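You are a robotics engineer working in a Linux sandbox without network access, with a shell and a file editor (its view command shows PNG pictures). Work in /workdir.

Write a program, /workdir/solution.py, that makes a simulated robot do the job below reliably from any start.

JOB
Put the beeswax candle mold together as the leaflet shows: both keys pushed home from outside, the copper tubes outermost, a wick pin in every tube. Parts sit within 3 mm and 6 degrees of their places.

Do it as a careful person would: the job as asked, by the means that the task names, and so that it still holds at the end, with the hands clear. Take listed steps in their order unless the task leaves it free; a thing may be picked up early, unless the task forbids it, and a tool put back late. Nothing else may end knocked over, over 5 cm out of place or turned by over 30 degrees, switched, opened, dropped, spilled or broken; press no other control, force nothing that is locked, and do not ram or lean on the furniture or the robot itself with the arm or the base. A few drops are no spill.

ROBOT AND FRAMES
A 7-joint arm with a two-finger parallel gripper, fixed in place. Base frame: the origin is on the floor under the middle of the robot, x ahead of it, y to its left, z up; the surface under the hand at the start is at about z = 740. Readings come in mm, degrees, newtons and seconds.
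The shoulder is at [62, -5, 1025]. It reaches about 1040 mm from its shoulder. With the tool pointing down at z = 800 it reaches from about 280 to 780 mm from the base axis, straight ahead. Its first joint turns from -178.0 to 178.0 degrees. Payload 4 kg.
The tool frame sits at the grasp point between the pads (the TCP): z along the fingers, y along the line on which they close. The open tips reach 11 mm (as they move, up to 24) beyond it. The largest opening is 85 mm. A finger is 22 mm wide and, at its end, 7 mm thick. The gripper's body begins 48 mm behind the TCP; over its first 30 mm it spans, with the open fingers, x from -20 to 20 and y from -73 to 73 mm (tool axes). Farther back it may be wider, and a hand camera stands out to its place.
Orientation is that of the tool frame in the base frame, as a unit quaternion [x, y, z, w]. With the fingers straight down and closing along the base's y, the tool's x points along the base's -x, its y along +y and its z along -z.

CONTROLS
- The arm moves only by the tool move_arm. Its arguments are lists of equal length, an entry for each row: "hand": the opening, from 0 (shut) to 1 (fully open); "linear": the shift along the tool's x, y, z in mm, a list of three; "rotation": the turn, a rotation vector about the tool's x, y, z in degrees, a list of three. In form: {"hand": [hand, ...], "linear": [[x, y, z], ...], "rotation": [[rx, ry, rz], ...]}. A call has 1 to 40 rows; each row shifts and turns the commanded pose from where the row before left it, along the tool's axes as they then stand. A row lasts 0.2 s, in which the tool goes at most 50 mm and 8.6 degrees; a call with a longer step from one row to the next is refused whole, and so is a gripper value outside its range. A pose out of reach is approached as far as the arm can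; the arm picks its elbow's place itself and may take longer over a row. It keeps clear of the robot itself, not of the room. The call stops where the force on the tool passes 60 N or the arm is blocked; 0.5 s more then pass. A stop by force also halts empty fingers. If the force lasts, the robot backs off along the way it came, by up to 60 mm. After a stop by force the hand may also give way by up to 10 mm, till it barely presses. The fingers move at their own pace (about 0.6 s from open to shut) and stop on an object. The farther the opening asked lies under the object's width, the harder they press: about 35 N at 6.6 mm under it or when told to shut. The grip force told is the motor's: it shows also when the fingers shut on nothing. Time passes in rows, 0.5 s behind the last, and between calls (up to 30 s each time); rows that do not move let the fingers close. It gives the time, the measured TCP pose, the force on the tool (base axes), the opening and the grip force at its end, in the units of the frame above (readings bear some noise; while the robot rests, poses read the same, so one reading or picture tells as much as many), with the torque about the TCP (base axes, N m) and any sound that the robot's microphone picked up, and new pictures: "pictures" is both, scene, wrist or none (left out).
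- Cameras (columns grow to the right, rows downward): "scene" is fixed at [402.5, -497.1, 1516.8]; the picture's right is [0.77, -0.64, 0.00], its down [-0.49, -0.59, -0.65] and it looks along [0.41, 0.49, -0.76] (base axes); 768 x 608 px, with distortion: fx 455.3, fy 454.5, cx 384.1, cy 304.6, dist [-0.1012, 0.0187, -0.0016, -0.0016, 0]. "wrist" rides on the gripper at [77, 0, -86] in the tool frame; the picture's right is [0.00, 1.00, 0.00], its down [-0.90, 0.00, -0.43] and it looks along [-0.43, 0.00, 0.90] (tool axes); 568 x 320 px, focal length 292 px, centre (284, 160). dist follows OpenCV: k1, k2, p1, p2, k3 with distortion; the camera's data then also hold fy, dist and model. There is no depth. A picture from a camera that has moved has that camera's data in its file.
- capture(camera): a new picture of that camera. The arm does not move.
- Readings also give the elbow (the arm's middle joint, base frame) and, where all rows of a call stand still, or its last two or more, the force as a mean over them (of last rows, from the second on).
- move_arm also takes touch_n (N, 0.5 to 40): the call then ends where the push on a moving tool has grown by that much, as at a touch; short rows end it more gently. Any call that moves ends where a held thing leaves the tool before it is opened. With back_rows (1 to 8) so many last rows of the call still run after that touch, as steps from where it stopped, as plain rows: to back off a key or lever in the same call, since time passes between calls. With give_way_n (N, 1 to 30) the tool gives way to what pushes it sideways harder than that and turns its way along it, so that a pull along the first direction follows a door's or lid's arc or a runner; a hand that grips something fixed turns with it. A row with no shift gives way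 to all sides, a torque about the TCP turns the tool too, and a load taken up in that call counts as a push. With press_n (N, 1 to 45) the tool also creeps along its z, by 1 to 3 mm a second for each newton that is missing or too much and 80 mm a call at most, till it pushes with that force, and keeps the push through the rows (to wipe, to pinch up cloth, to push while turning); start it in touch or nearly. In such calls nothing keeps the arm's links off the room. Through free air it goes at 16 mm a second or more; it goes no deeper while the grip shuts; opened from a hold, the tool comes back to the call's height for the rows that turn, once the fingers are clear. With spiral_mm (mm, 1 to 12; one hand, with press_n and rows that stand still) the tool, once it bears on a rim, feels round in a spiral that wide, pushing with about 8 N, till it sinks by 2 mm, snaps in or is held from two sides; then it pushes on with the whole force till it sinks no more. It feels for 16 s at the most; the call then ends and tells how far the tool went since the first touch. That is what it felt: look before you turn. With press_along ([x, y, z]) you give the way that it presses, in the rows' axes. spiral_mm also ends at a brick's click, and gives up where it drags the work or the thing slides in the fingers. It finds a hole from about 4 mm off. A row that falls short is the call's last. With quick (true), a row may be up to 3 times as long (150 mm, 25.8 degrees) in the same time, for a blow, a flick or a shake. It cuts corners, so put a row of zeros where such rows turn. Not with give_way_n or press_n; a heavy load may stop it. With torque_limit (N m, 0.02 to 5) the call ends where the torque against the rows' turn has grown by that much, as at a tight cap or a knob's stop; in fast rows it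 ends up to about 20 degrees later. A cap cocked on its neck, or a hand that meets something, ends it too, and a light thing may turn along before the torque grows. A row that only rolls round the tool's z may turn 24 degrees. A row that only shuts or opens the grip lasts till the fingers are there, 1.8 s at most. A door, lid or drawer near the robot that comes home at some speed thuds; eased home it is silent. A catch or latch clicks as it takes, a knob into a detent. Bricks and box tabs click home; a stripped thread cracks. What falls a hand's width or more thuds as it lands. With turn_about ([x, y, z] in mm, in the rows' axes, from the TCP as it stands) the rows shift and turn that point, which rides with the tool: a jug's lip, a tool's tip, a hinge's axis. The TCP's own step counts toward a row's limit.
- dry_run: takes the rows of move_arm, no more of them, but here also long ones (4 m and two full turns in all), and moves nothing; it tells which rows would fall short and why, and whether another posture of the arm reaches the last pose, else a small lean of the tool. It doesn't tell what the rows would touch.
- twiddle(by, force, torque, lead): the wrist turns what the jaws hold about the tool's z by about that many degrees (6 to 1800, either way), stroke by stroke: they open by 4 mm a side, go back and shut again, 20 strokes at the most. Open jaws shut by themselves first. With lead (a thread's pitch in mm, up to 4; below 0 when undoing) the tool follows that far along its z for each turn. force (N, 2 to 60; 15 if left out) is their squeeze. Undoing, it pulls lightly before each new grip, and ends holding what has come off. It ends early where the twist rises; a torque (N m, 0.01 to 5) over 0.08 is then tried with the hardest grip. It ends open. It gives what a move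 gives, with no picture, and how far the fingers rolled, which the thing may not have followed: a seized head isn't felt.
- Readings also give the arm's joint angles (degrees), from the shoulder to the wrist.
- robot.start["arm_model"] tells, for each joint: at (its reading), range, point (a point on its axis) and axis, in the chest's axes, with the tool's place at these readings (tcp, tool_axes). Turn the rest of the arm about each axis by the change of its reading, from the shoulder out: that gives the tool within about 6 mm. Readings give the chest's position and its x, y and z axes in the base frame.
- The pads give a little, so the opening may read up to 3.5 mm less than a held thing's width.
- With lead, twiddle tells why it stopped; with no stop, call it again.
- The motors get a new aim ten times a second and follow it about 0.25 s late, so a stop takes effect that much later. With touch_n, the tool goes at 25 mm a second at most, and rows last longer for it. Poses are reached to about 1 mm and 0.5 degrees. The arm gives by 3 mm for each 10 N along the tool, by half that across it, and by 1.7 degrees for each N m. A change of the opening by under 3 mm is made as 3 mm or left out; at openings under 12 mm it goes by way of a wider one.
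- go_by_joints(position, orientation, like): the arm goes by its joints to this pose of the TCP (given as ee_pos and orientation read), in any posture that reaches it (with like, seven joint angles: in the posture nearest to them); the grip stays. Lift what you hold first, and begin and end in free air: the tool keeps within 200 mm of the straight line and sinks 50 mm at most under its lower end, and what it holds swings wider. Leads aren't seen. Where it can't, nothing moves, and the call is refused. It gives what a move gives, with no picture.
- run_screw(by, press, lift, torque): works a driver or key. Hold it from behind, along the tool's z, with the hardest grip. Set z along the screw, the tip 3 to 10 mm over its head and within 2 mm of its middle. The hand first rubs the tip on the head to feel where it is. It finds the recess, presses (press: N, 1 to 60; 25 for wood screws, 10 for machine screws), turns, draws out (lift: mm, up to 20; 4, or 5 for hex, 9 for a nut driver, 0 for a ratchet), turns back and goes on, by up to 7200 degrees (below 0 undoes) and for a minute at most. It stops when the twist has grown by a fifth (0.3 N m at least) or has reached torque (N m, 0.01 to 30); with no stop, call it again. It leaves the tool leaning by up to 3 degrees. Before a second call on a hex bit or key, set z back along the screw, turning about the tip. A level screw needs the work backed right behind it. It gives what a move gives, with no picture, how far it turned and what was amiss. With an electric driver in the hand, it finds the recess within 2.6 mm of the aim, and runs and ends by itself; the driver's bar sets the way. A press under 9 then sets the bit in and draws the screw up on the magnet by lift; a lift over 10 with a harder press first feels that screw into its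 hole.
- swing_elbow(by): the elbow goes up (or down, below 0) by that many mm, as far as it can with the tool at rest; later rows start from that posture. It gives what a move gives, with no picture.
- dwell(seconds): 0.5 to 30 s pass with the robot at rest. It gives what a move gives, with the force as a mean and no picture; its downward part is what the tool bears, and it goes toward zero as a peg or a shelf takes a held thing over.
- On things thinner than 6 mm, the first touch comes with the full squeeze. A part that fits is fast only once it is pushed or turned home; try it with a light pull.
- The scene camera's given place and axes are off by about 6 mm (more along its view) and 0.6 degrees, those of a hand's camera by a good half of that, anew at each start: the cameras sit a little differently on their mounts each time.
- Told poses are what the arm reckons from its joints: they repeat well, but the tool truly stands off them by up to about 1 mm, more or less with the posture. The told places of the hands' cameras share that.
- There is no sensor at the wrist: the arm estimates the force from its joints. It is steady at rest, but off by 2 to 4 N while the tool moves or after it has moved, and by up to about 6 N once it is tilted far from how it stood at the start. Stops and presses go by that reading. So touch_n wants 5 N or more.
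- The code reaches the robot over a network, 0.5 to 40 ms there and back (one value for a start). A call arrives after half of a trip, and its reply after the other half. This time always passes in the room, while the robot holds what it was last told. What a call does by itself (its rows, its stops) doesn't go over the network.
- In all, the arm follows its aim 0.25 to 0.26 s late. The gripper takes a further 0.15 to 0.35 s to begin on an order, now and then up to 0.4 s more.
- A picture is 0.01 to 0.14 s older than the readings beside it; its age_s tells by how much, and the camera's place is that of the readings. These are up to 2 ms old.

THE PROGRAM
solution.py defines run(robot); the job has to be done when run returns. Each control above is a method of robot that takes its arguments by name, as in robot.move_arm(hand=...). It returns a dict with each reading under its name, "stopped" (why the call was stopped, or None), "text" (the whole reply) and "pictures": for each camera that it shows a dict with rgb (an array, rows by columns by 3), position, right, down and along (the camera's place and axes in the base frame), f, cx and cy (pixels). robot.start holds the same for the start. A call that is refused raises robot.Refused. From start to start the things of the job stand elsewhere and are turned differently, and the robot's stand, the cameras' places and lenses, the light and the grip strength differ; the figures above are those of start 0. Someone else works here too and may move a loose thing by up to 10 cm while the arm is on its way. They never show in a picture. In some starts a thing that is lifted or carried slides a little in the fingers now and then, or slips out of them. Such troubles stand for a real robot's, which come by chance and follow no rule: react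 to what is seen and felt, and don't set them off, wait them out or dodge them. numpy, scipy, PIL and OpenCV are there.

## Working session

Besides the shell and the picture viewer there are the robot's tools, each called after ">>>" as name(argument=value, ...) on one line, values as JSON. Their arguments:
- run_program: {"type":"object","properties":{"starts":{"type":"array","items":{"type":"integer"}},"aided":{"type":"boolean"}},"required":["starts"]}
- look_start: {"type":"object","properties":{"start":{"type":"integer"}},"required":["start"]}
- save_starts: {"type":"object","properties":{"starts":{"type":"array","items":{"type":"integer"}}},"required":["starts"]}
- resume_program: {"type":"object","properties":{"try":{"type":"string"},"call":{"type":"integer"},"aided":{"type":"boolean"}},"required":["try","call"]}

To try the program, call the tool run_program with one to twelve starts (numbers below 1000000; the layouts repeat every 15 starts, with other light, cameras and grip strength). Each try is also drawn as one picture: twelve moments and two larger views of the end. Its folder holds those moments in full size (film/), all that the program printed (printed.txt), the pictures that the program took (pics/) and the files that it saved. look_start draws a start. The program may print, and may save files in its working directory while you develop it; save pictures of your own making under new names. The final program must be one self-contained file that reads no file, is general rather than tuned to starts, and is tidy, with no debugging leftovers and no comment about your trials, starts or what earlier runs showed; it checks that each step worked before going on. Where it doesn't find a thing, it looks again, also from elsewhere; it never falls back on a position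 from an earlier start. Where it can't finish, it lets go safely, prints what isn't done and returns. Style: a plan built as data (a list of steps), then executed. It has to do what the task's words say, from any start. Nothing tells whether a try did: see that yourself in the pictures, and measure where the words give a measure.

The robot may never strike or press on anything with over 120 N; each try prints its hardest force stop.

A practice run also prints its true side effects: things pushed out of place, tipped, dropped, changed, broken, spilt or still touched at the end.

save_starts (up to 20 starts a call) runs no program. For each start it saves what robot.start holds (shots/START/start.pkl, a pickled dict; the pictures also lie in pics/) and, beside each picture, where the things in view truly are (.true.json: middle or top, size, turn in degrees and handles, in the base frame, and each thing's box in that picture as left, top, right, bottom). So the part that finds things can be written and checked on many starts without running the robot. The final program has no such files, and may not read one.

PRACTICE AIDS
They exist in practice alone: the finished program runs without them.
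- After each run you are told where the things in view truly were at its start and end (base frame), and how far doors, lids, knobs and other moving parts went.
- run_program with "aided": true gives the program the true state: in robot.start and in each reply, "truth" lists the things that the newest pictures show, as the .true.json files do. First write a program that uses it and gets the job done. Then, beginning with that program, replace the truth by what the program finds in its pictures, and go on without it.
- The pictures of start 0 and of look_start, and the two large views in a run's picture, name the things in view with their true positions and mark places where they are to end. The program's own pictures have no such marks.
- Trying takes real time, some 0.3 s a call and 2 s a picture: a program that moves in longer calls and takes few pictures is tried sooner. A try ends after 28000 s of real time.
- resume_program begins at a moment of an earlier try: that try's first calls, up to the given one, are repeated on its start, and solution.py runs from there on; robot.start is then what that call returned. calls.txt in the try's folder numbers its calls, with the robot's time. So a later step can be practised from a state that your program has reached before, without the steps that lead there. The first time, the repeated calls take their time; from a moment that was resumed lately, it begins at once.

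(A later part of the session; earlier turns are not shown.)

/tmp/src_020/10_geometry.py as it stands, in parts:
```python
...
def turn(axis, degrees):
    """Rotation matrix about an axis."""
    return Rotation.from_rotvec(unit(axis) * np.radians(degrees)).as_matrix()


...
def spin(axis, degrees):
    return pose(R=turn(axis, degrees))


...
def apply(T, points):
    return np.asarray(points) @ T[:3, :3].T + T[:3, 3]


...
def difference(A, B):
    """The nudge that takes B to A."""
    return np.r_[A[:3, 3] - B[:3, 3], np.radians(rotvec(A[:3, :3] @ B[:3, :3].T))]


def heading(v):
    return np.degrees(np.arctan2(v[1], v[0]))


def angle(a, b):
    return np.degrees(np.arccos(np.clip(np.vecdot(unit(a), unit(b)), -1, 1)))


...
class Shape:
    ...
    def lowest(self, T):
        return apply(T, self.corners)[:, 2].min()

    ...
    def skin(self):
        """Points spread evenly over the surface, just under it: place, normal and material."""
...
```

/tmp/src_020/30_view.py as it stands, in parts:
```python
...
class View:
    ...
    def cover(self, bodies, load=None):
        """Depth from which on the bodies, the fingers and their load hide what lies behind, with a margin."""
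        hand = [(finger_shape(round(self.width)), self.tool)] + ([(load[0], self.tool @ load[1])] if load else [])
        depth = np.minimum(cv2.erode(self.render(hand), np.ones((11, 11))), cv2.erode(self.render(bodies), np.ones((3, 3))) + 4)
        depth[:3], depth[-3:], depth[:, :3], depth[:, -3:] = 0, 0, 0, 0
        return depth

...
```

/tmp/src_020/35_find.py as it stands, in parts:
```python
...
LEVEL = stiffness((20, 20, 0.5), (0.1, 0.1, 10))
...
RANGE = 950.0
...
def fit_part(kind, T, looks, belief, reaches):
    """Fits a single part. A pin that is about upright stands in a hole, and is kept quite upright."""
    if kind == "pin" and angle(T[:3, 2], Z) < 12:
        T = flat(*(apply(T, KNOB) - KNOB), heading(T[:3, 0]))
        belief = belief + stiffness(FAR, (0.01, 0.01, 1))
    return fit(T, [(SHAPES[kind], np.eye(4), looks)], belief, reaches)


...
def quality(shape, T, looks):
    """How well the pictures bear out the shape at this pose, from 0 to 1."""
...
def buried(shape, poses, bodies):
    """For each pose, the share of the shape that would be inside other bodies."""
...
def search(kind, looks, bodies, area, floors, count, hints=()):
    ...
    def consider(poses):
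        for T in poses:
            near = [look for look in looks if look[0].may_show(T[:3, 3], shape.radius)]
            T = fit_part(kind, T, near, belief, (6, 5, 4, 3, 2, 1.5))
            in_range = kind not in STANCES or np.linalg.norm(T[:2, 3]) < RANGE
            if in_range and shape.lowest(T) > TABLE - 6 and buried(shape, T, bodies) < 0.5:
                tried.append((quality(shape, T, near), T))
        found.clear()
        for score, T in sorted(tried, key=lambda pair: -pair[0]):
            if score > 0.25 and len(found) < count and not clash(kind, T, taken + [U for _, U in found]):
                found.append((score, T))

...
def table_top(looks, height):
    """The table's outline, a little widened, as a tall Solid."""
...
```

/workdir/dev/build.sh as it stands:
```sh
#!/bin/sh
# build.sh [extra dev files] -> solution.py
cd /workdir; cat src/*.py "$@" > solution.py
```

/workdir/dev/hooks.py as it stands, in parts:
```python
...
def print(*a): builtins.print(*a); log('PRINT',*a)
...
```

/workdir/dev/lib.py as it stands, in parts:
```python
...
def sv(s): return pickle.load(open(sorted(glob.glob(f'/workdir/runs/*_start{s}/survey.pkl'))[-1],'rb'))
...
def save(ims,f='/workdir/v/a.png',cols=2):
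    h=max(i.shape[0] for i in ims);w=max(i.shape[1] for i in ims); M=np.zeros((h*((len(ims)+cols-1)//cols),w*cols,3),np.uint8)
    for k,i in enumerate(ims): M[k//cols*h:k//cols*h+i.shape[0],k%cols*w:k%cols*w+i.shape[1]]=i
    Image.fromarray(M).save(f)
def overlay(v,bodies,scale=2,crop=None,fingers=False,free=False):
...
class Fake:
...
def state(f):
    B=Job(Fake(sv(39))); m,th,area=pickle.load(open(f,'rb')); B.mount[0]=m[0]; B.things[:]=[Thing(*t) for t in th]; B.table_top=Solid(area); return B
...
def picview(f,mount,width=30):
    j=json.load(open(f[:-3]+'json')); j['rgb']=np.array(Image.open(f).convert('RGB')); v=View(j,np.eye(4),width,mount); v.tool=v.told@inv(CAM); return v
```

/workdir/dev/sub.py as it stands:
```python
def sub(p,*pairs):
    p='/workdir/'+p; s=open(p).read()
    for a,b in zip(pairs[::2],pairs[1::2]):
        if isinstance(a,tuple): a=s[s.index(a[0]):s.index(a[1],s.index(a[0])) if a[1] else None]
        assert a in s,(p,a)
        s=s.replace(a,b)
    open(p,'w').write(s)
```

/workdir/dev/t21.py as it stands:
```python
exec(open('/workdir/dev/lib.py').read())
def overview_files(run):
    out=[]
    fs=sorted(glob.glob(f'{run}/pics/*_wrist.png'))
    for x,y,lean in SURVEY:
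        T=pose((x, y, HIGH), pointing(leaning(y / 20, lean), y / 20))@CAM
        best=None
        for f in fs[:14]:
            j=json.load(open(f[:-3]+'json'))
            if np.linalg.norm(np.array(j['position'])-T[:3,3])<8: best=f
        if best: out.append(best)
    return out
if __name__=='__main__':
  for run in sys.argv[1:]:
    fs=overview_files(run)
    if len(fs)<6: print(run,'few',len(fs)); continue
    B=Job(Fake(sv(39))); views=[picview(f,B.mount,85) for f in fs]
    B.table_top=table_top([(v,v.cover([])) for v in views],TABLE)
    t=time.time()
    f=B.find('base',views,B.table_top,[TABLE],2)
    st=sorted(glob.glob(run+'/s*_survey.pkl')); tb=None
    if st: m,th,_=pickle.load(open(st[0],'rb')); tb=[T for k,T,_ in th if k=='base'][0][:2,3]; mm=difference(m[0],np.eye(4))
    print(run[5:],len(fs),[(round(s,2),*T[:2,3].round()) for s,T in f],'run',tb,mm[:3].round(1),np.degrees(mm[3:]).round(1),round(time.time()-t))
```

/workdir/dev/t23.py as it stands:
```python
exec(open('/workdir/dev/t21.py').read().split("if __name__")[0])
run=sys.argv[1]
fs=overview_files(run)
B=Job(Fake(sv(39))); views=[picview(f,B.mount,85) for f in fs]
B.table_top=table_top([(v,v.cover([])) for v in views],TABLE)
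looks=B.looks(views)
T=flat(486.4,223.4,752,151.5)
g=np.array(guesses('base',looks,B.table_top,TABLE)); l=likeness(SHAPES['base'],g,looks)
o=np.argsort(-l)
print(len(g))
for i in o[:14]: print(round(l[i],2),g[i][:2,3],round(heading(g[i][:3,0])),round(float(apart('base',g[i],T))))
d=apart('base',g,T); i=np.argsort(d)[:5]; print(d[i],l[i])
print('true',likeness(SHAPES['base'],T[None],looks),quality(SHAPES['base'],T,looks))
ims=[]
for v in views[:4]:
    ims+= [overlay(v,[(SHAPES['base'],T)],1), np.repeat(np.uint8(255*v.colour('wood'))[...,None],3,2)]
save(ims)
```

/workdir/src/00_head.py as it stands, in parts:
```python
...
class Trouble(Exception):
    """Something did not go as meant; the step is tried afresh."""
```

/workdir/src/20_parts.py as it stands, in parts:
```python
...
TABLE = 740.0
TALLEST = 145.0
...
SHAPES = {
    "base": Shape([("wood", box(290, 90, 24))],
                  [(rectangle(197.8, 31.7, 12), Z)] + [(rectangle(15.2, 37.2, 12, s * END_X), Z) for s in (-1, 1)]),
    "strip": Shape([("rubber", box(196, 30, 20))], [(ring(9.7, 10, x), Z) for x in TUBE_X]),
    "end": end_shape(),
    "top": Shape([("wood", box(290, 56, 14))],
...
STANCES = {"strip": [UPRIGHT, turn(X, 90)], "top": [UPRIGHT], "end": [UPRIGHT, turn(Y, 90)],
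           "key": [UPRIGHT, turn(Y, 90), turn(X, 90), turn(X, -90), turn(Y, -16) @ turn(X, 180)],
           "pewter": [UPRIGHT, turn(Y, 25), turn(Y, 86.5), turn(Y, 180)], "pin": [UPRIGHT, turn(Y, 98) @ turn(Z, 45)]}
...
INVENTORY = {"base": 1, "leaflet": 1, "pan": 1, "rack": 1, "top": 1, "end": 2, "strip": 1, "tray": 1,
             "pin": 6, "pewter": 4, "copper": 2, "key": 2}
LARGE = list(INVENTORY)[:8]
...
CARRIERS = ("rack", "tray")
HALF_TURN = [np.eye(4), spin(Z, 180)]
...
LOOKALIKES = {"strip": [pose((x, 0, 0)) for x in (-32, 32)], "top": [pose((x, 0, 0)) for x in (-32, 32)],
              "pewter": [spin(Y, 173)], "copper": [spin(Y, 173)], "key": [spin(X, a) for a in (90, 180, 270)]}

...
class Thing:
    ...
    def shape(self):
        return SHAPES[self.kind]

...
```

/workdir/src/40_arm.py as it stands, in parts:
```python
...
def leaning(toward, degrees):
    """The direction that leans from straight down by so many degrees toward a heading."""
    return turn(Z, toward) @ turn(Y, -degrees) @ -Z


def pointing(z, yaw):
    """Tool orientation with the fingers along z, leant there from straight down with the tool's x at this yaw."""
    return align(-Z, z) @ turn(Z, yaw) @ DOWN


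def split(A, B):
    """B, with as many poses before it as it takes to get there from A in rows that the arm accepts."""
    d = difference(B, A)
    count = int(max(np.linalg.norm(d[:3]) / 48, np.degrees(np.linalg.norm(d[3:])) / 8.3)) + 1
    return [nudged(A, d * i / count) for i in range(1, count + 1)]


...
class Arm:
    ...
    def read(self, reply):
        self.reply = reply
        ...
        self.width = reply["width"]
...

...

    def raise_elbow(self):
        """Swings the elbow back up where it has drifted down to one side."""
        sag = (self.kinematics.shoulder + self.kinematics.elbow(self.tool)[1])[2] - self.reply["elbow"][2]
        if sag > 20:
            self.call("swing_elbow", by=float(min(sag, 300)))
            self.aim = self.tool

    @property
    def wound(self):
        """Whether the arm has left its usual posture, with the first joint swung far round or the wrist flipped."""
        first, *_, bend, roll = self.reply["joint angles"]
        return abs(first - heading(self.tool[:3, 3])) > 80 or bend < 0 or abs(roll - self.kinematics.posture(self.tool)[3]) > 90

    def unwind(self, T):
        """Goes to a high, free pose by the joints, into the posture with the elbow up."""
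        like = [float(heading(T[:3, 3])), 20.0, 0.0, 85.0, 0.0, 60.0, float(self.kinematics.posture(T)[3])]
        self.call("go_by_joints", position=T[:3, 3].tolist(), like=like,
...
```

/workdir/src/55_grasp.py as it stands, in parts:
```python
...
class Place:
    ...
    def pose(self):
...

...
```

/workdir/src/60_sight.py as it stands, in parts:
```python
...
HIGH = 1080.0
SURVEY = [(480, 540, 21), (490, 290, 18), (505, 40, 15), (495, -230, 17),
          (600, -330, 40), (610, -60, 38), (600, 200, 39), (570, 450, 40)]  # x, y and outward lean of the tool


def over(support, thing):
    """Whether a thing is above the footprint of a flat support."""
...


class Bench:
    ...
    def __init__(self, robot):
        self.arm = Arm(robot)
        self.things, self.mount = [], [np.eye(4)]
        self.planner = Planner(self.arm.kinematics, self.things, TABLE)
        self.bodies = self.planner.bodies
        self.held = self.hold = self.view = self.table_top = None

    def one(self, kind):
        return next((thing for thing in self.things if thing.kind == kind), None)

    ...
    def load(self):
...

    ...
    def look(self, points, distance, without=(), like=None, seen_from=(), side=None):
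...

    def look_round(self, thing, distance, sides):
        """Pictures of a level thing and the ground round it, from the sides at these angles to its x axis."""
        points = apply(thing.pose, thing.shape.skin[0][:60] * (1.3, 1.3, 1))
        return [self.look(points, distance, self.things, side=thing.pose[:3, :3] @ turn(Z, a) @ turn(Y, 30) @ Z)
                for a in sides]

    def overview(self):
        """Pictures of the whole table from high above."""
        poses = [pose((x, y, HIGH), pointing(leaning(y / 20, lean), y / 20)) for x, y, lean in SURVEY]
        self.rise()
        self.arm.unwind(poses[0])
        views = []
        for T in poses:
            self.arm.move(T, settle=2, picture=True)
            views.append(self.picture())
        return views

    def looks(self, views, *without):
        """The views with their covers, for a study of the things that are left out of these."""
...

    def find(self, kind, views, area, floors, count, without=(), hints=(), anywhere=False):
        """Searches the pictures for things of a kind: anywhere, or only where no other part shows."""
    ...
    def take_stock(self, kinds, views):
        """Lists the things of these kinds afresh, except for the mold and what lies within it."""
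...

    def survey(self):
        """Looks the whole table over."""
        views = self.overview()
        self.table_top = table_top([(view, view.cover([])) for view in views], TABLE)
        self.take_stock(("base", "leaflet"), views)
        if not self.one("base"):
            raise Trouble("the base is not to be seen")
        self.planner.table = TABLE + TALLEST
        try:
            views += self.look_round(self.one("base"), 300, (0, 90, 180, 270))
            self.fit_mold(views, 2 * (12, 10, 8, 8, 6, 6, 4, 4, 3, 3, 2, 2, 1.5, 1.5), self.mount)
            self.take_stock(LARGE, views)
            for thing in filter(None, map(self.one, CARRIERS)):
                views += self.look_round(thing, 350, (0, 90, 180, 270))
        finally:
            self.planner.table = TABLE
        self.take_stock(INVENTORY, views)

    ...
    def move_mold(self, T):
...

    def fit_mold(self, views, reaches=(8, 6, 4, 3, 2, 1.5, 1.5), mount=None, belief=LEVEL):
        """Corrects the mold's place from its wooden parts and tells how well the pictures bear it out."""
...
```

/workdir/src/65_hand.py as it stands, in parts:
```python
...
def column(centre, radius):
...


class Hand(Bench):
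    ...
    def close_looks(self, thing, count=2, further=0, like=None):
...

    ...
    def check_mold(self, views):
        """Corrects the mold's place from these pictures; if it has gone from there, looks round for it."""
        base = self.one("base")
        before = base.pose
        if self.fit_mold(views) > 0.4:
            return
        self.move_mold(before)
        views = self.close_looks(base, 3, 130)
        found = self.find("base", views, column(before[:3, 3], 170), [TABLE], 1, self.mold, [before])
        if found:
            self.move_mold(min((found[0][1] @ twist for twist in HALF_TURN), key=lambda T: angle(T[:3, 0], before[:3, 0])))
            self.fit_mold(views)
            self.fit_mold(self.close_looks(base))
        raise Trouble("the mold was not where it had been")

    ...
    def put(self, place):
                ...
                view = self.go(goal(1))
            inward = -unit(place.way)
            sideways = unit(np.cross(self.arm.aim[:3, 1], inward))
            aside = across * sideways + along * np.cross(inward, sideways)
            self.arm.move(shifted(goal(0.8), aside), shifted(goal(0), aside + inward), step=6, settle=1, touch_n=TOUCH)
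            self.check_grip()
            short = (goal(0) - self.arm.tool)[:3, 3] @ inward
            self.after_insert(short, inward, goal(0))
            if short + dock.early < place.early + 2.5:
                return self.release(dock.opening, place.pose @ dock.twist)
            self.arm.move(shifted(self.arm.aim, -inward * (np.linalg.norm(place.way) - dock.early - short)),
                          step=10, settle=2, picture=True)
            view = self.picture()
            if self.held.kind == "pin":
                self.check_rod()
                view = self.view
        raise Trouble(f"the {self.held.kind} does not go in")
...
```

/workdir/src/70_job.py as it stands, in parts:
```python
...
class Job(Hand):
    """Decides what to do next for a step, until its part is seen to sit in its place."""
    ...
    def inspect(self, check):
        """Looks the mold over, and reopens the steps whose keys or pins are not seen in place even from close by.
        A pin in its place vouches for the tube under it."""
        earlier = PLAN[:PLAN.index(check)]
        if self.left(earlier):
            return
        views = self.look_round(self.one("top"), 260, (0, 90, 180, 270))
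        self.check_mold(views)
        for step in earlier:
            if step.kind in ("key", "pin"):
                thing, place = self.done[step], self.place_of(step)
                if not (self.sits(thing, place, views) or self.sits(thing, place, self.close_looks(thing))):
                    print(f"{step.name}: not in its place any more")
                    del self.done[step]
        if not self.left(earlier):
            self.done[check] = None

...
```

View /workdir/v/a.png

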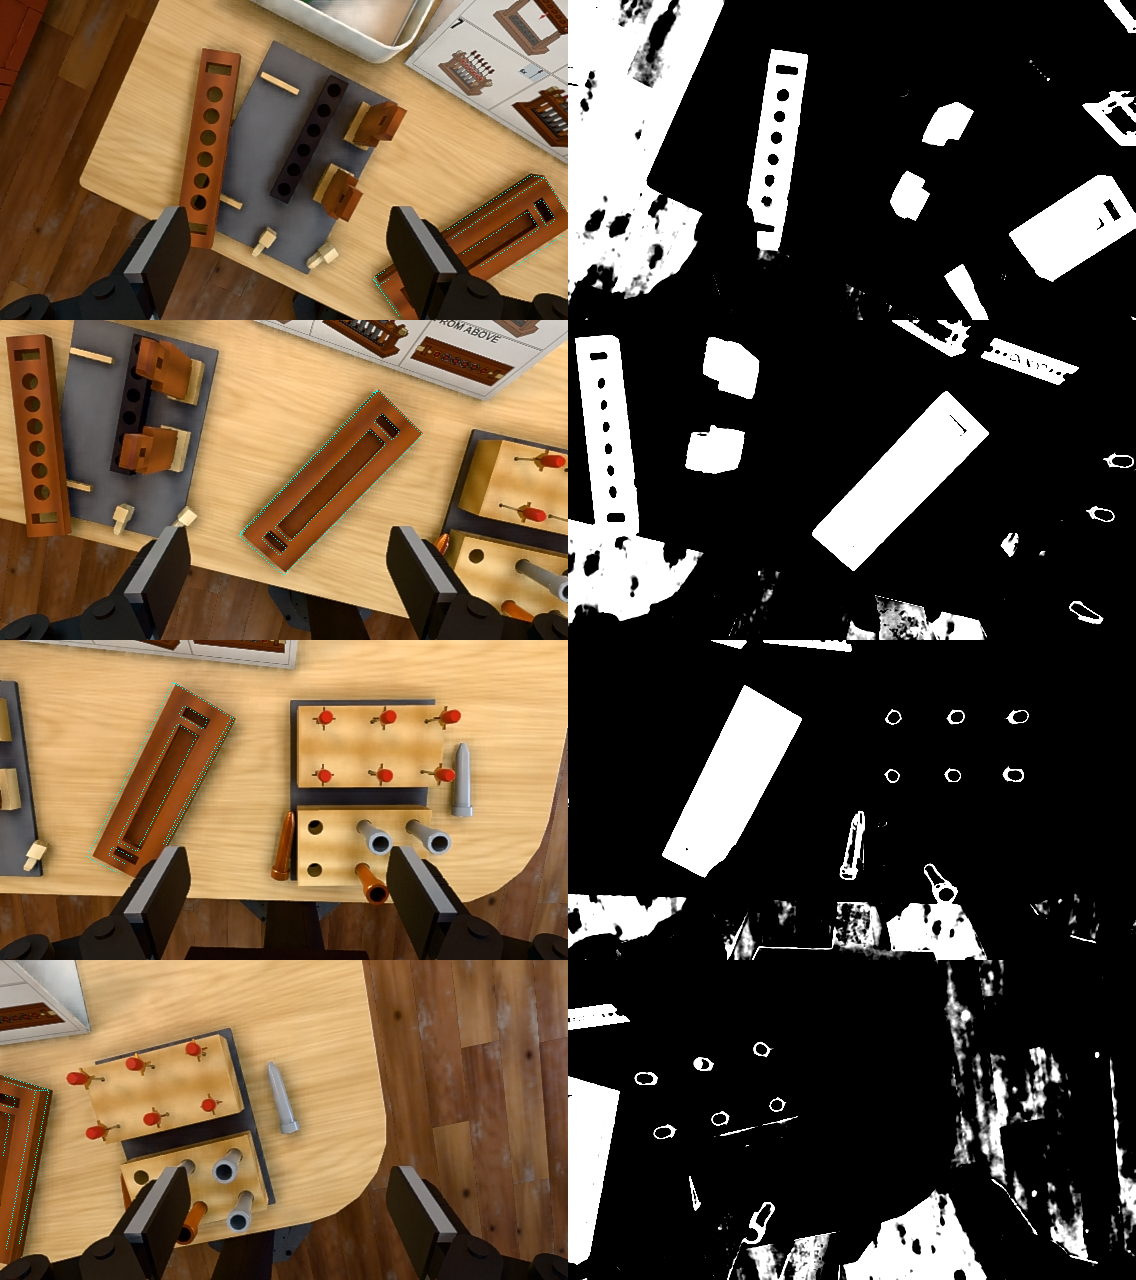

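```bash
cd /workdir; cat >> dev/t23.py <<'EOF'
U=fit_part('base',g[o[0]],looks,LEVEL,(6,5,4,3,2,1.5)); print('fit',U[:3,3],SHAPES['base'].lowest(U),quality(SHAPES['base'],U,looks))
EOF
python dev/t23.py runs/022_start94 | tail -1; for r in runs/02[0-2]_*; do grep -m1 ' mold ' $r/log.txt; done; grep -n -B8 -A8 'no clear way' runs/022_start90/log.txt | cut -c1-200; cat src/50_plan.py
```

```text
fit [488.42 220.3  744.69] 732.5535464711987 0.7428759878262325
[ 14   46   52   9]   mold 0.88 [ -0.6   1.5 -12.8] [-0.   0.1  0. ]
[ 14   42   47   6]   mold 0.93 [-3.   1.7 -0.3] [-0.   0.1  0.1]
[ 14   44   50   9]   mold 0.93 [ 0.5  2.2 -5.7] [-0.1 -0.1  0.1]
[ 15   48   50   6]   mold 0.87 [ 1.9 -0.2  3.3] [-0.  0. -0.]
[ 14   41   44   7]   mold 0.92 [-1. -4.  2.] [0.  0.1 0.1]
[ 14   44   50   7]   mold 0.92 [-0.3  2.1 -1.3] [-0.   0.   0.1]
[ 15   43   42   6]   mold 0.84 [-2.1  0.8  0.6] [-0.  -0.1 -0. ]
[ 16   47   45   5]   mold 0.88 [-1.5  2.9  1.4] [ 0.  0. -0.]
[ 14   44   44   6]   mold 0.93 [7.  7.  3.1] [ 0.  -0.2  0.2]
[ 14   42   43   6]   mold 0.91 [ 0.9 -0.5 -2.3] [-0.  -0.1 -0. ]
[ 14   39   37   5]   mold 0.95 [0.8 1.8 1.5] [ 0.  -0.1  0.1]
[ 14   39   38   6]   mold 0.92 [ 1.1 -2.9  2.5] [-0.1  0.  -0.2]
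[ 15   41   43   6]   mold 0.93 [ 2.3 -3.  -0.4] [-0.   0.  -0.1]
[ 14   40   41   6]   mold 0.23 [2.1 5.1 1. ] [ 0.1 -0.  -0.3]
[ 14   51   50   7]   mold 0.9 [-5.2  1.7 -9.8] [ 0.  -0.  -0.2]
4-[ 24  113  193  56]   study strip 0.79 [-0.1 -0.6  0.1] [-0.2  0.1 -0. ]
5-[ 24  113  193  56] locate strip [625.6 426.5 757.6] up [  0.   0. 100.] moved 0.7 q 0.79
6-[ 24  113  194  57] pick strip cost 1.0 at (0, 0, 4) w30 tilt 0 open 50 room 15 to base [588.8 135.2 764. ]
7-[ 25  115  196  57]   grip err [0.1 0.  0.1] [0.  0.1 0.1] F [-0.1  0.2 -0.3]
8-[ 27  121  201  57]   study strip 0.79 [-0.1  0.   0.1] [ 0.   0.1 -0. ]
9-[ 29  124  205  57]   grip err [-0.   0.   0.2] [ 0.  -0.5 -0.1] F [-0.5  0.3  2.1]
10-[ 30  126  209  57]   hold [30, 21, 20, 19, 21] [ 0.  -0.1  0. ] [-0.  -0.1 -0. ] w 28.9
11-[ 30  126  209  57] put cost 0.5 tilt 0 open 50 early 3 room 34 on base
12:[ 30  126  209  58] PRINT sealing strip: no clear way for the hand
13-[ 31  128  214  58] put cost 0.5 tilt 0 open 50 early 3 room 34 on base
14-[ 32  132  222  58]   mold 0.84 [-0.1 -0.   0. ] [ 0.  0. -0.]
15-[ 33  136  230  58]   hold [38, 38, 38, 38, 32] [-0.4  0.2  1.3] [ 0. -1.  0.] w 28.9
16-[ 33  136  230  58]   mold 0.65 [-0.  -0.2  0. ] [ 0.  0. -0.]
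17-[ 34  138  233  58]   hold [39, 37, 37, 38, 29] [-0.   0.1  0. ] [ 0. -0.  0.] w 28.9
18-[ 34  138  233  58]   mold 0.62 [-0.  -0.2  0. ] [ 0.  0. -0.]
19-[ 35  140  236  59]   insert short -1.6 F [1.1 0.9 0.5] [ 0.3 -0.4  1.6] [ 0.1 -0.2  0.3]
20-[ 39  151  247  59]   mold 0.86 [0.3 0.1 0. ] [0.  0.  0.1]


# ---------------------------------------------------------------- planning

FREE = 25.0


def clearance(shape, poses, bodies, table):
    """For each pose, the shape's distance from the bodies and the table, up to FREE."""
    poses = np.float32(poses).reshape(-1, 4, 4)
    points = poses[:, :3, :3] @ shape.cloud.T + poses[:, :3, 3:]
    lows, highs = points.min(2), points.max(2)
    gaps = np.minimum(lows[:, 2] - table, FREE)
    for other, T in bodies:
        corners = apply(T, other.corners)
        low, high = corners.min(0) - FREE, corners.max(0) + FREE
        for k in np.flatnonzero(((lows < high) & (highs > low)).all(1)):
            near = points[k].T[((points[k].T > low) & (points[k].T < high)).all(1)]
            gaps[k] = other.distance(apply(inv(T), near)).min(initial=gaps[k])
    return gaps


class Planner:
    """Finds poses and ways for the hand among the things on the table."""

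    def __init__(self, kinematics, things, table):
        self.kinematics, self.things, self.table = kinematics, things, table

    def bodies(self, *without):
        return [thing.body for thing in self.things if thing not in without]

    def gap(self, poses, width, bodies, load=None):
        """For each tool pose, the room round the hand and its load (a shape and its pose in the hand)."""
        gaps = [clearance(finger_shape(round(width)), poses, bodies, self.table),
                clearance(WRIST, poses, bodies, self.table) - 5]
        if load:
            gaps.append(clearance(load[0], np.array(poses) @ load[1], bodies, self.table))
        return np.min(gaps, axis=0)

    def within_reach(self, T):
        """The pose, or else the nearest one in reach that lies level with it toward or away from the robot."""
        outward = unit((T[:3, 3] - self.kinematics.shoulder) * (1, 1, 0))
        tries = (shifted(T, outward * sign * by) for by in range(0, 200, 10) for sign in (-1, 1))
        return next((U for U in tries if self.kinematics.room(U) > 0), T)

    def route(self, A, B, width, bodies, load=None):
        """The waypoints of the lowest clear way from A to B."""
        def raised(T, height):
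            return self.within_reach(shifted(T, (height - T[2, 3]) * Z)) if height > T[2, 3] + 1 else T

        middle = (A[:3, 3] + B[:3, 3]) / 2
        hub = pose(np.r_[500 * unit(middle[:2]), 1060], pointing(-Z, (self.kinematics.yaw(A) + self.kinematics.yaw(B)) / 2))
        heights = np.arange(min(A[2, 3], B[2, 3]), max(A[2, 3], B[2, 3], 1100) + 30, 30)
        ways = [[raised(A, h), raised(B, h), B] for h in heights]
        ways += [[raised(A, h), hub, raised(B, h), B] for h in heights[::2]]
        gaps = self.gap([A, B], width, bodies, load)
        if gaps[1] < -4:
            raise Trouble("no room for the hand where it is to go")
        needed, leeway = min(15, gaps.min() - 1.5), min(12, *self.kinematics.room(np.array([A, B]))) - 6
        best = (-np.inf, None)
        for way_points in ways:
            poses = [T for a, b in zip([A] + way_points, way_points) for T in self.kinematics.line(a, b, 16)]
            far = np.array([min(np.linalg.norm((T - end)[:3, 3]) for end in (A, B)) for T in poses])
            spare = min((self.kinematics.room(np.array(poses)).min() - leeway) / 4,
                        (self.gap(poses, width, bodies, load) - np.minimum(needed + far / 4, 18)).min())
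            if spare >= 0:
                return way_points
            best = max(best, (spare, way_points), key=lambda pair: pair[0])
        if best[0] < -10:
            raise Trouble("no clear way for the hand")
        return best[1]

    def roominess(self, thing, table_top, points):
        """How good these points are for a part to lie at: well in reach, and far from the other things and the edge."""
        taken = KDTree(np.vstack([apply(T, shape.cloud)[:, :2] for shape, T in self.bodies(thing)]))
        room = np.minimum(taken.query(points[:, :2])[0], -table_top.distance(points) - 25)
        off = np.abs(np.linalg.norm(points[:, :2], axis=1) - 530)
        return np.minimum(room, thing.shape.radius + 50) - off / 6 - np.maximum(0, off - 200) / 2

    def free_spots(self, thing, table_top):
        """The roomiest points on the table, best first."""
        points = grid((300, -500), (760, 700), 20).reshape(-1, 3) + self.table * Z
        merit = self.roominess(thing, table_top, points)
        spots = []
        for point in points[np.argsort(-merit)]:
            if len(spots) < 3 and all(np.linalg.norm(point - spot) > 90 for spot in spots):
                spots.append(point)
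        return spots

    def viewpoint(self, points, distance, like, view, bodies, screens, load=None, seen_from=(), side=None):
        """A tool pose near `like` and clear of the bodies, whose camera shows the points well past the screens, and
        from elsewhere than those eyes did. `view` is any picture taken with the hand as it is now; `side` is a wished
        direction toward the camera."""
        centre, camera = points.mean(0), inv(view.tool) @ view.camera
        cover = view.cover([], load)
        sight = camera[:3, :3] @ unit([0, -0.14, 1])
        directions = [Z] + [turn(Z, a) @ turn(Y, lean) @ Z for lean in (18, 36) for a in range(0, 360, 45)]
        options = []
        for direction in directions:
            eye = centre + distance * direction
            open_to = np.ones(len(points), bool)
            for shape, T in screens:
                if np.linalg.norm(np.cross(T[:3, 3] - centre, direction)) < shape.radius + np.ptp(points, axis=0).max():
                    for solid in shape.solids:
                        open_to &= ~solid.hides(apply(inv(T), points), apply(inv(T), eye))
            cost = sum(max(0, 40 - angle(direction, other - centre)) / 40 for other in seen_from)
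            cost += 0 if side is None else angle(direction, side) / 25
            for yaw in heading(like[:3, 0]) + np.arange(0, 360, 30):
                R = pointing(-Z, yaw)
                R = align(R @ sight, -direction) @ R
                T = pose(eye - R @ camera[:3, 3], R)
                room = self.kinematics.room(T)
                if angle(R[:, 2], -Z) < 52 and room > 10:
                    shown = (view.seen(apply(view.tool @ inv(T), points), cover)[0] & open_to).mean()
                    turning = abs(self.kinematics.yaw(T) - self.kinematics.yaw(like)) + angle(R[:, 2], like[:3, 2])
                    options.append((cost - 3 * shown + turning / 250 + max(0, 28 - room) / 25, T))
        for _, T in sorted(options, key=lambda option: option[0]):
            if self.gap([T], view.width, bodies, load)[0] > 17:
                return T
        if distance > 450:
            raise Trouble("no place to look from")
        return self.viewpoint(points, distance + 50, like, view, bodies, screens, load, seen_from, side)
```

```bash
cd /workdir; cat > /tmp/ed.py <<'EOF'
exec(open('dev/sub.py').read())
sub('src/35_find.py',
'''            in_range = kind not in STANCES or np.linalg.norm(T[:2, 3]) < RANGE
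            if in_range and shape.lowest(T) > TABLE - 6 and buried(shape, T, bodies) < 0.5:
''','''            on_table = kind not in STANCES or (np.linalg.norm(T[:2, 3]) < RANGE and shape.lowest(T) > TABLE - 6)
            if on_table and buried(shape, T, bodies) < 0.5:
''')
sub('src/60_sight.py',
'''(570, 450, 40)]  # x, y and outward lean of the tool
''','''(570, 450, 40)]  # x, y and outward lean of the tool
WIDE = 2 * (12, 10, 8, 8, 6, 6, 4, 4, 3, 3, 2, 2, 1.5, 1.5)
''',
'''        self.held = self.hold = self.view = self.table_top = None
''','''        self.held = self.hold = self.view = self.table_top = None
        self.swings = itertools.cycle((0, 7, -7))
''',
'''        """Pictures of the whole table from high above."""
        poses = [pose((x, y, HIGH), pointing(leaning(y / 20, lean), y / 20)) for x, y, lean in SURVEY]
''','''        """Pictures of the whole table from high above, from other places than the last time."""
        swing = spin(Z, next(self.swings))
        poses = [swing @ pose((x, y, HIGH), pointing(leaning(y / 20, lean), y / 20)) for x, y, lean in SURVEY]
''',
('    def survey(self):','    @property\n    def mold'),
'''    def calibrate(self, views):
        """Finds the bare base and, by it, the camera's true place on the hand. Returns the closer looks it took."""
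        self.things[:] = [Thing("base", np.eye(4))]
        if self.seek_mold(views, self.table_top, self.mount):
            self.take_stock(["leaflet"], views)
            closer = self.look_round(self.one("base"), 300)
            if self.fit_mold(views + closer, WIDE, self.mount) > 0.65:
                self.calibrated = True
                return closer
        raise Trouble("the base is not to be seen")

    def survey(self):
        """Looks the whole table over."""
        views = self.overview()
        self.table_top = table_top([(view, view.cover([])) for view in views], TABLE)
        self.planner.table = TABLE + TALLEST
        try:
            if self.calibrated:
                self.take_stock(["leaflet"], views)
                self.seek_mold(views, self.table_top)
                views += self.look_round(self.one("base"), 300)
                self.fit_mold(views)
            else:
                views += self.calibrate(views)
            self.take_stock(LARGE, views)
            for thing in filter(None, map(self.one, CARRIERS)):
                views += self.look_round(thing, 350)
        finally:
            self.planner.table = TABLE
        self.take_stock(INVENTORY, views)

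''',
'''        self.swings = itertools.cycle((0, 7, -7))
''','''        self.swings, self.calibrated = itertools.cycle((0, 7, -7)), False
''',
('    def look_round(self, thing','    def overview'),
'''    def look_round(self, thing, distance):
        """Pictures of a level thing and the ground round it, from four sides."""
        points = apply(thing.pose, thing.shape.skin[0][:60] * (1.3, 1.3, 1))
        return [self.look(points, distance, self.things, side=thing.pose[:3, :3] @ turn(Z, a) @ turn(Y, 30) @ Z)
                for a in (0, 90, 180, 270)]

''')
s=open('src/60_sight.py').read().rstrip('\n')+'''

    def seek_mold(self, views, area, mount=None):
        """Searches an area for the mold and puts it where the pictures bear it out best; False if they nowhere do.
        With `mount`, the camera's place on the hand is measured afresh for each place that is tried."""
        before, trials = self.one("base").pose, [(0.5, self.one("base").pose, self.mount[0])]
        for T in [before] + [T for _, T in self.find("base", views, area, [TABLE], 3, self.mold)]:
            self.move_mold(min((T @ twist for twist in HALF_TURN), key=lambda U: angle(U[:3, 0], before[:3, 0])))
            trials.append((self.fit_mold(views, WIDE, mount), self.one("base").pose, self.mount[0]))
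            self.mount[0] = trials[0][2]
        score, T, self.mount[0] = max(trials, key=lambda trial: trial[0])
        self.move_mold(T)
        return score > 0.5
'''
open('src/60_sight.py','w').write(s)
sub('src/60_sight.py','''        before, trials = self.one("base").pose, [(0.5, self.one("base").pose, self.mount[0])]
''','''        before = self.one("base").pose
        trials = [(0.5, before, self.mount[0])]
''',
'''        self.things[:] = [Thing("base", np.eye(4))]
''','''        self.things[:], self.mount[0] = [Thing("base", np.eye(4))], np.eye(4)
''')
sub('src/65_hand.py',
('''        views = self.close_looks(base, 3, 130)
''','''        raise Trouble("the mold was not where'''),
'''        if self.seek_mold(self.close_looks(base, 3, 130), column(before[:3, 3], 170)):
            self.fit_mold(self.close_looks(base))
''',
'''place.early + 2.5:''','''place.early + (2.5 if place.carrier else 8):''')
sub('src/70_job.py','''260, (0, 90, 180, 270))''','''260)''')
EOF
python /tmp/ed.py; grep -n "look_round" src/*.py dev/hooks.py; sed -n 28,34p runs/022_start90/joints.txt; cat src/40_arm.py
```

```text
src/60_sight.py:79:    def look_round(self, thing, distance):
src/60_sight.py:128:            closer = self.look_round(self.one("base"), 300)
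src/60_sight.py:143:                views += self.look_round(self.one("base"), 300)
src/60_sight.py:149:                views += self.look_round(thing, 350)
src/70_job.py:249:        views = self.look_round(self.one("top"), 260)
27 36.0 70.0 -3.0 25.0 2.0 84.0 -38.0 17.0 25.0 85.0 -37.0 0 9 625.0 426.0 826.0 0.0 -0.0 -1.0
28 36.0 72.0 -2.0 29.0 2.0 79.0 -38.0 23.0 29.0 79.0 -37.0 0 15 625.0 427.0 781.0 0.0 -0.0 -1.0
29 36.0 73.0 -3.0 28.0 2.0 80.0 -37.0 21.0 28.0 80.0 -37.0 0 13 625.0 427.0 781.0 -0.01 -0.0 -1.0
30 36.0 72.0 -3.0 27.0 2.0 82.0 -37.0 20.0 27.0 82.0 -37.0 1 12 625.0 427.0 801.0 -0.01 -0.0 -1.0
31 36.0 70.0 -2.0 22.0 2.0 88.0 -37.0 13.0 21.0 88.0 -37.0 0 5 626.0 427.0 846.0 -0.01 -0.0 -1.0
32 7.0 41.0 -14.0 72.0 9.0 70.0 28.0 138.0 72.0 69.0 35.0 4 42 594.0 145.0 924.0 -0.02 0.02 -1.0
33 19.0 46.0 8.0 84.0 -7.0 51.0 -48.0 182.0 83.0 50.0 -54.0 0 36 589.0 135.0 806.0 0.0 0.0 -1.0


# ---------------------------------------------------------------- the arm

DOWN = np.diag([1.0, -1.0, -1.0])
FULL_WIDTH = 85.0


def leaning(toward, degrees):
    """The direction that leans from straight down by so many degrees toward a heading."""
    return turn(Z, toward) @ turn(Y, -degrees) @ -Z


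def pointing(z, yaw):
    """Tool orientation with the fingers along z, leant there from straight down with the tool's x at this yaw."""
    return align(-Z, z) @ turn(Z, yaw) @ DOWN


def split(A, B):
    """B, with as many poses before it as it takes to get there from A in rows that the arm accepts."""
    d = difference(B, A)
    count = int(max(np.linalg.norm(d[:3]) / 48, np.degrees(np.linalg.norm(d[3:])) / 8.3)) + 1
    return [nudged(A, d * i / count) for i in range(1, count + 1)]


class Kinematics:
    """Judges tool poses by the arm's posture with its elbow straight up."""

    def __init__(self, start):
        model = start["arm_model"]
        chest = pose(start["chest position"], np.array(start["chest axes"]).T)
        points = apply(chest, model["point"] + [model["tcp"]])
        self.shoulder = np.r_[points[0, :2], points[1, 2]]
        self.upper, self.fore, self.hand = np.linalg.norm(points[[3, 5, 7]] - points[[1, 3, 5]], axis=1)
        self.limits = np.array(model["range"])[[3, 5, 6], 1]

    def elbow(self, T):
        """The wrist's spare reach, and the upper arm and the forearm as vectors."""
        to_wrist = T[..., :3, 3] - self.hand * T[..., :3, 2] - self.shoulder
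        far, out = np.linalg.norm(to_wrist, axis=-1, keepdims=True), unit(to_wrist)
        spare = self.upper + self.fore - far[..., 0]
        far = np.clip(far, self.upper - self.fore + 1, self.upper + self.fore - 1)
        along = (far ** 2 + self.upper ** 2 - self.fore ** 2) / (2 * far)
        upper = along * out + np.sqrt(self.upper ** 2 - along ** 2) * unit(Z - out[..., 2:] * out)
        return spare, upper, far * out - upper

    def posture(self, T):
        """The wrist's spare reach, and the angles of the elbow, the wrist's bend and the wrist's roll."""
        spare, upper, forearm = self.elbow(T)
        hinge = np.cross(T[..., :3, 2], forearm)
        roll = heading([np.vecdot(hinge, T[..., :3, 1]), -np.vecdot(hinge, T[..., :3, 0])])
        return spare, angle(upper, forearm), angle(forearm, T[..., :3, 2]), roll

    def room(self, T):
        """How far the pose is from the nearest limit, counting a degree as a mm; below zero it is out of reach.
        An upper arm that stands upright counts as a limit, for there the first joint can run wild."""
        spare, elbow, bend, roll = self.posture(T)
        upper, forearm = self.elbow(T)[1:]
        lean = 90 - angle(upper, (upper + forearm) * (1, 1, 0))
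        return np.min([spare - 8, bend - 14, self.limits[0] - 6 - elbow, self.limits[1] - 6 - bend,
                       self.limits[2] - 3 - np.abs(roll), 3 * (lean - 2)], axis=0)

    def yaw(self, T):
        """The tool's yaw, counted so that it runs on smoothly over the wrist's whole roll."""
        level = align(T[:3, 2], -Z) @ T[:3, 0]
        about = heading(T[:3, 3] - self.shoulder) + self.posture(T)[3]
        return about + wrap(heading(level) - about)

    def line(self, A, B, step=40.0):
        """Poses from just after A to B, a row apart, that never roll the wrist through its stop."""
        a, b = self.yaw(A), self.yaw(B)
        turning = abs(b - a) + angle(A[:3, 2], B[:3, 2])
        count = int(max(np.linalg.norm(B[:3, 3] - A[:3, 3]) / step, turning / 7.5)) + 1
        return [pose(A[:3, 3] + u * (B[:3, 3] - A[:3, 3]),
                     pointing((1 - u) * A[:3, 2] + u * B[:3, 2], a + u * (b - a)))
                for u in np.arange(1, count + 1) / count]


class Arm:
    """Moves the tool through poses given in the base frame."""

    def __init__(self, robot):
        self.robot = robot
        self.kinematics = Kinematics(robot.start)
        self.read(robot.start)
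        self.aim = self.tool
        self.opening = min(self.width, FULL_WIDTH)

    def read(self, reply):
        self.reply = reply
        self.tool = pose(reply["ee_pos"], Rotation.from_quat(reply["orientation"]).as_matrix())
        self.width = reply["width"]
        self.force = np.array(reply["contact_force"])

    def call(self, control, **arguments):
        try:
            self.read(getattr(self.robot, control)(**arguments))
        except self.robot.Refused as refusal:
            raise Trouble(f"{control} was refused: {refusal}") from refusal

    def follow(self, poses, settle=0, picture=False, **options):
        """One row for each pose, then some at rest. Returns why the arm stopped early, or None."""
        poses = [T for a, b in zip([self.aim] + poses, poses) for T in split(a, b)]
        poses += [poses[-1] if poses else self.aim] * settle
        while poses:
            batch, poses = poses[:40], poses[40:]
            rows = [inv(a) @ b for a, b in zip([self.aim] + batch, batch)]
            self.call("move_arm", hand=[float(self.opening / FULL_WIDTH)] * len(rows),
                      linear=[r[:3, 3].tolist() for r in rows], rotation=[rotvec(r[:3, :3]).tolist() for r in rows],
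                      pictures="wrist" if picture and not poses else "none", **options)
            error = difference(self.tool, batch[-1])
            if self.reply["stopped"] or np.linalg.norm(error[:3]) > 6:
                self.aim = self.tool
                return self.reply["stopped"] or "fell short"
            self.aim = nudged(batch[-1], error * (0.5 if settle else 0.0))
        return None

    def move(self, *targets, step=40.0, **options):
        poses = []
        for a, b in zip((self.aim,) + targets, targets):
            poses += self.kinematics.line(a, b, step)
        return self.follow(poses, **options)

    def grip(self, opening):
        self.opening = float(np.clip(opening, 0, FULL_WIDTH))
        self.follow([self.aim])

    def raise_elbow(self):
        """Swings the elbow back up where it has drifted down to one side."""
        sag = (self.kinematics.shoulder + self.kinematics.elbow(self.tool)[1])[2] - self.reply["elbow"][2]
        if sag > 20:
            self.call("swing_elbow", by=float(min(sag, 300)))
            self.aim = self.tool

    @property
    def wound(self):
        """Whether the arm has left its usual posture, with the first joint swung far round or the wrist flipped."""
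        first, *_, bend, roll = self.reply["joint angles"]
        return abs(first - heading(self.tool[:3, 3])) > 80 or bend < 0 or abs(roll - self.kinematics.posture(self.tool)[3]) > 90

    def unwind(self, T):
        """Goes to a high, free pose by the joints, into the posture with the elbow up."""
        like = [float(heading(T[:3, 3])), 20.0, 0.0, 85.0, 0.0, 60.0, float(self.kinematics.posture(T)[3])]
        self.call("go_by_joints", position=T[:3, 3].tolist(), like=like,
                  orientation=Rotation.from_matrix(T[:3, :3]).as_quat().tolist())
        self.aim = self.tool
```

```bash
cd /workdir; cat > dev/t22.py <<'EOF'
exec(open('/workdir/dev/t21.py').read().split("if __name__")[0])
for run in sys.argv[1:]:
    fs=overview_files(run)
    if len(fs)<6: print(run,'few',len(fs)); continue
    B=Job(Fake(sv(39))); views=[picview(f,B.mount,85) for f in fs]
    B.table_top=table_top([(v,v.cover([])) for v in views],TABLE)
    t=time.time(); qs=[]
    fm=B.fit_mold
    def g(*a,**k):
        q=fm(*a,**k); qs.append(round(q,2)); return q
    B.fit_mold=g
    B.things[:]=[Thing('base',np.eye(4))]
    ok=B.seek_mold(views,B.table_top,B.mount); mm=difference(B.mount[0],np.eye(4))
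    B.take_stock(['leaflet'],views)
    st=sorted(glob.glob(run+'/s*_survey.pkl')); tb=None
    if st: m,th,_=pickle.load(open(st[0],'rb')); tb=[T for k,T,_ in th if k=='base'][0][:2,3]; lf=[T for k,T,_ in th if k=='leaflet'][0][:2,3]
    print(run[5:],ok,qs,B.one('base').pose[:2,3].round(),tb.round(),mm[:3].round(1),'leaflet',B.one('leaflet') and (B.one('leaflet').pose[:2,3]-lf).round(),round(time.time()-t))
EOF
python dev/t22.py runs/022_* runs/021_* runs/020_* runs/018_* 2>&1 | sed 's/np.float64//g'
```

```text
022_start100 True [0.0, 0.92, 0.31] [561.  -5.] [559.  -3.] [-0.3 -1.8 -2.8] leaflet [0. 9.] 9
022_start90 True [0.0, 0.88, 0.59, 0.55] [589. 136.] [589. 135.] [ 2.9  0.7 -1. ] leaflet [-10.  68.] 10
022_start92 True [0.0, 0.93, 0.41] [615. 195.] [615. 193.] [3.6 2.3 1.6] leaflet [ 3. -8.] 8
022_start94 True [0.0, 0.9, 0.58, 0.26] [487. 224.] [440. 664.] [-3.   1.  -4.9] leaflet [ 3. 16.] 9
022_start95 True [0.0, 0.88, 0.42] [466. 265.] [466. 263.] [ 3.2  0.8 11.4] leaflet [ 0. -7.] 7
021_start78 True [0.0, 0.91, 0.63, 0.65] [589. 214.] [585. 216.] [ 2.8 -1.   0.4] leaflet [  4. -12.] 10
021_start86 True [0.0, 0.84, 0.49, 0.28] [465. 114.] [464. 114.] [ 2.7  3.2 -0.8] leaflet [ 2. -1.] 10
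021_start87 True [0.0, 0.88, 0.38] [541.  40.] [537.  39.] [ 1.2 -2.5 -4.8] leaflet [  7. -11.] 9
021_start89 True [0.0, 0.95, 0.59, 0.58] [570. 161.] [567. 159.] [ 5.   1.8 -0.1] leaflet [13. 71.] 10
021_start91 True [0.0, 0.92, 0.56, 0.46] [607. 202.] [604. 203.] [ 1.8 -4.1  1.5] leaflet [ 3. -1.] 8
020_start75 True [0.0, 0.84] [592. 133.] [588. 134.] [ 1.8 -1.6 11.8] leaflet [ 5. -2.] 7
020_start76 True [0.0, 0.93, 0.65, 0.6] [606. 205.] [605. 202.] [-2.8 -4.1 -1.4] leaflet [ 2. -6.] 9
020_start77 True [0.0, 0.94, 0.37] [615. 192.] [615. 192.] [-0.4 -0.7  5.5] leaflet [  1. -10.] 9
020_start79 True [0.0, 0.86, 0.26] [489. 221.] [486. 223.] [ 0.1 -0.9 -4.1] leaflet [ 3. -2.] 6
020_start85 True [0.0, 0.9, 0.27] [561.  -5.] [561.  -3.] [ 5.8  0.7 -1.8] leaflet [ 1. -1.] 9
runs/018_start60 few 0
runs/018_start61 few 0
runs/018_start62 few 0
runs/018_start63 few 0
runs/018_start64 few 0
runs/018_start65 few 0
runs/018_start68 few 0
runs/018_start70 few 0
runs/018_start71 few 0
runs/018_start72 few 0
runs/018_start74 few 0
```

```bash
cd /workdir; cat > dev/t24.py <<'EOF'
exec(open('/workdir/dev/t21.py').read().split("if __name__")[0])
ims=[]
for run in sys.argv[1:]:
    fs=overview_files(run)
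    B=state(sorted(glob.glob(run+'/s*_survey.pkl'))[0]); views=[picview(f,B.mount,85) for f in fs]
    old=B.one('leaflet').pose; B.things[:]=[B.one('base')]
    f=B.find('leaflet',views,B.table_top,[TABLE],1)
    L=B.looks(views)
    print(run,old[:3,3],heading(old[:3,0]),quality(SHAPES['leaflet'],old,L),[(s,T[:3,3],heading(T[:3,0])) for s,T in f])
    for v in views[5:7]:
        ims+=[overlay(v,[(SHAPES['leaflet'],old)],1),overlay(v,[(SHAPES['leaflet'],f[0][1])],1)]
save(ims)
EOF
python dev/t24.py runs/022_start90 runs/021_start89
```

```text
runs/022_start90 [923.28 112.16 742.52] 10.0438190948326 0.7425926626849677 [(0.5111909929771877, array([914.43, 169.19, 740.11]), np.float64(9.826698571618419))]
runs/021_start89 [874.62 178.55 743.77] -7.524111617128725 0.727628869589213 [(0.6869010389381986, array([874.81, 170.03, 740.54]), np.float64(-7.3049273609070475))]
```

View /workdir/v/a.png

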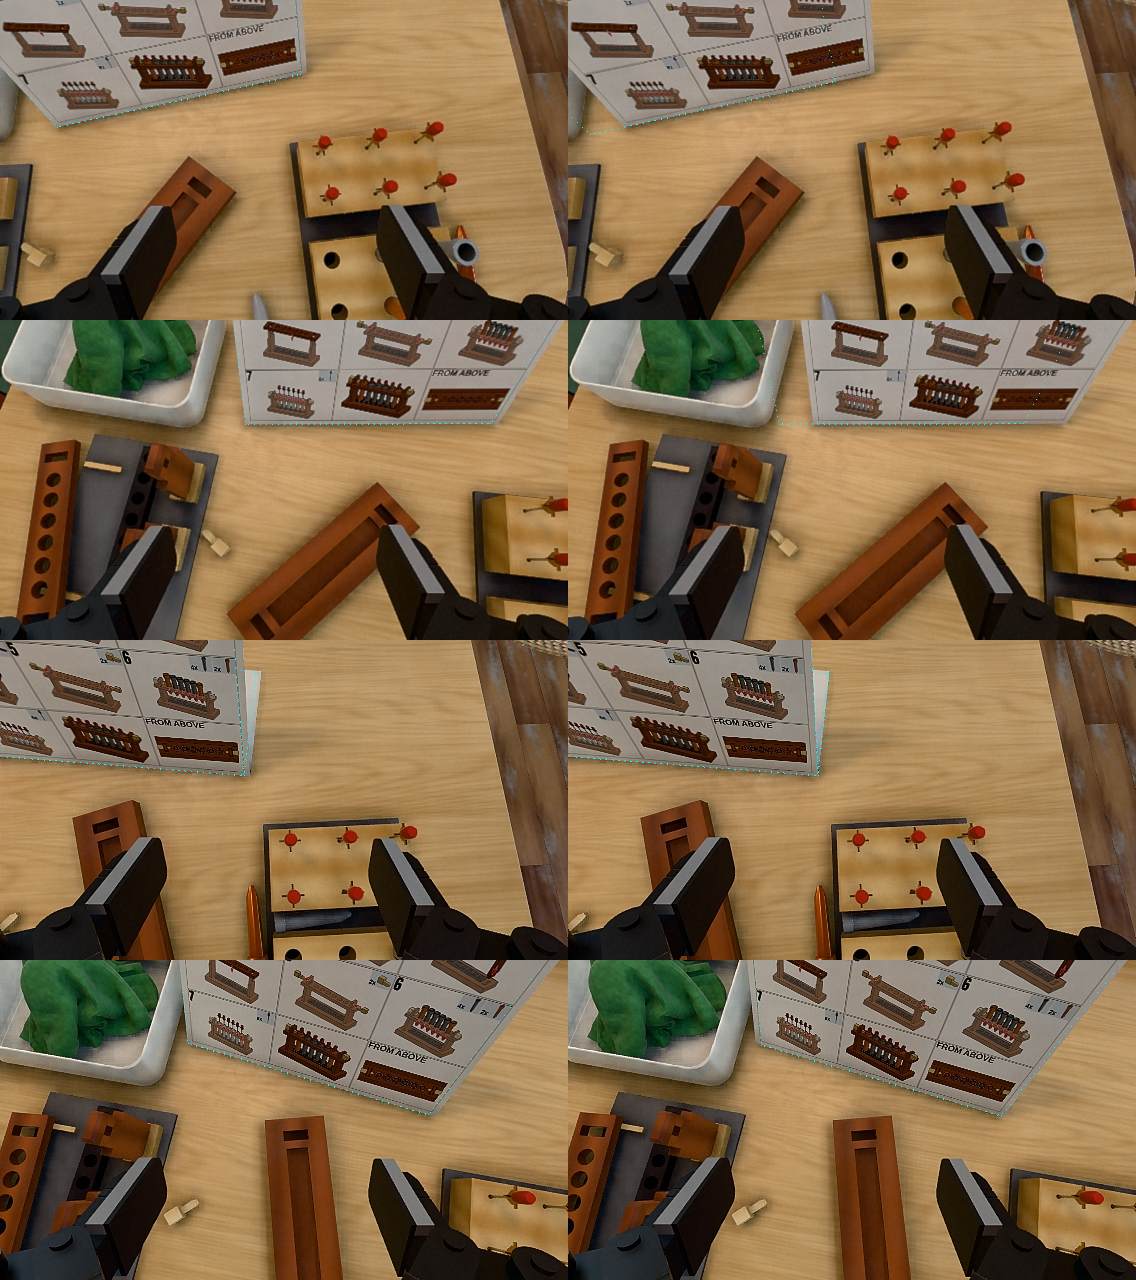

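```bash
cd /workdir; cat > /tmp/ed.py <<'EOF'
exec(open('dev/sub.py').read())
sub('src/20_parts.py','''"key": [spin(X, a) for a in (90, 180, 270)]}''','''"key": [spin(X, a) for a in (90, 180, 270)],
              "leaflet": [pose((0, y, 0)) for y in range(-90, 91, 12)]}''')
EOF
python /tmp/ed.py; python dev/t22.py runs/022_* runs/021_*  2>&1 | sed 's/np.float64//g' | sed 's/.*leaflet//' | tr '\n' ' '; sh dev/build.sh dev/hooks.py; python -c "import ast;ast.parse(open('solution.py').read())"; ls dev/resume.txt
```

```text
 [0. 9.] 9  [ 3. -9.] 10  [ 3. -8.] 8  [2. 6.] 9  [-0. -9.] 7  [  4. -12.] 10  [ 2. -0.] 10  [  7. -11.] 8  [ 2. -8.] 9  [ 3. -1.] 7 ls: cannot access 'dev/resume.txt': No such file or directory
```

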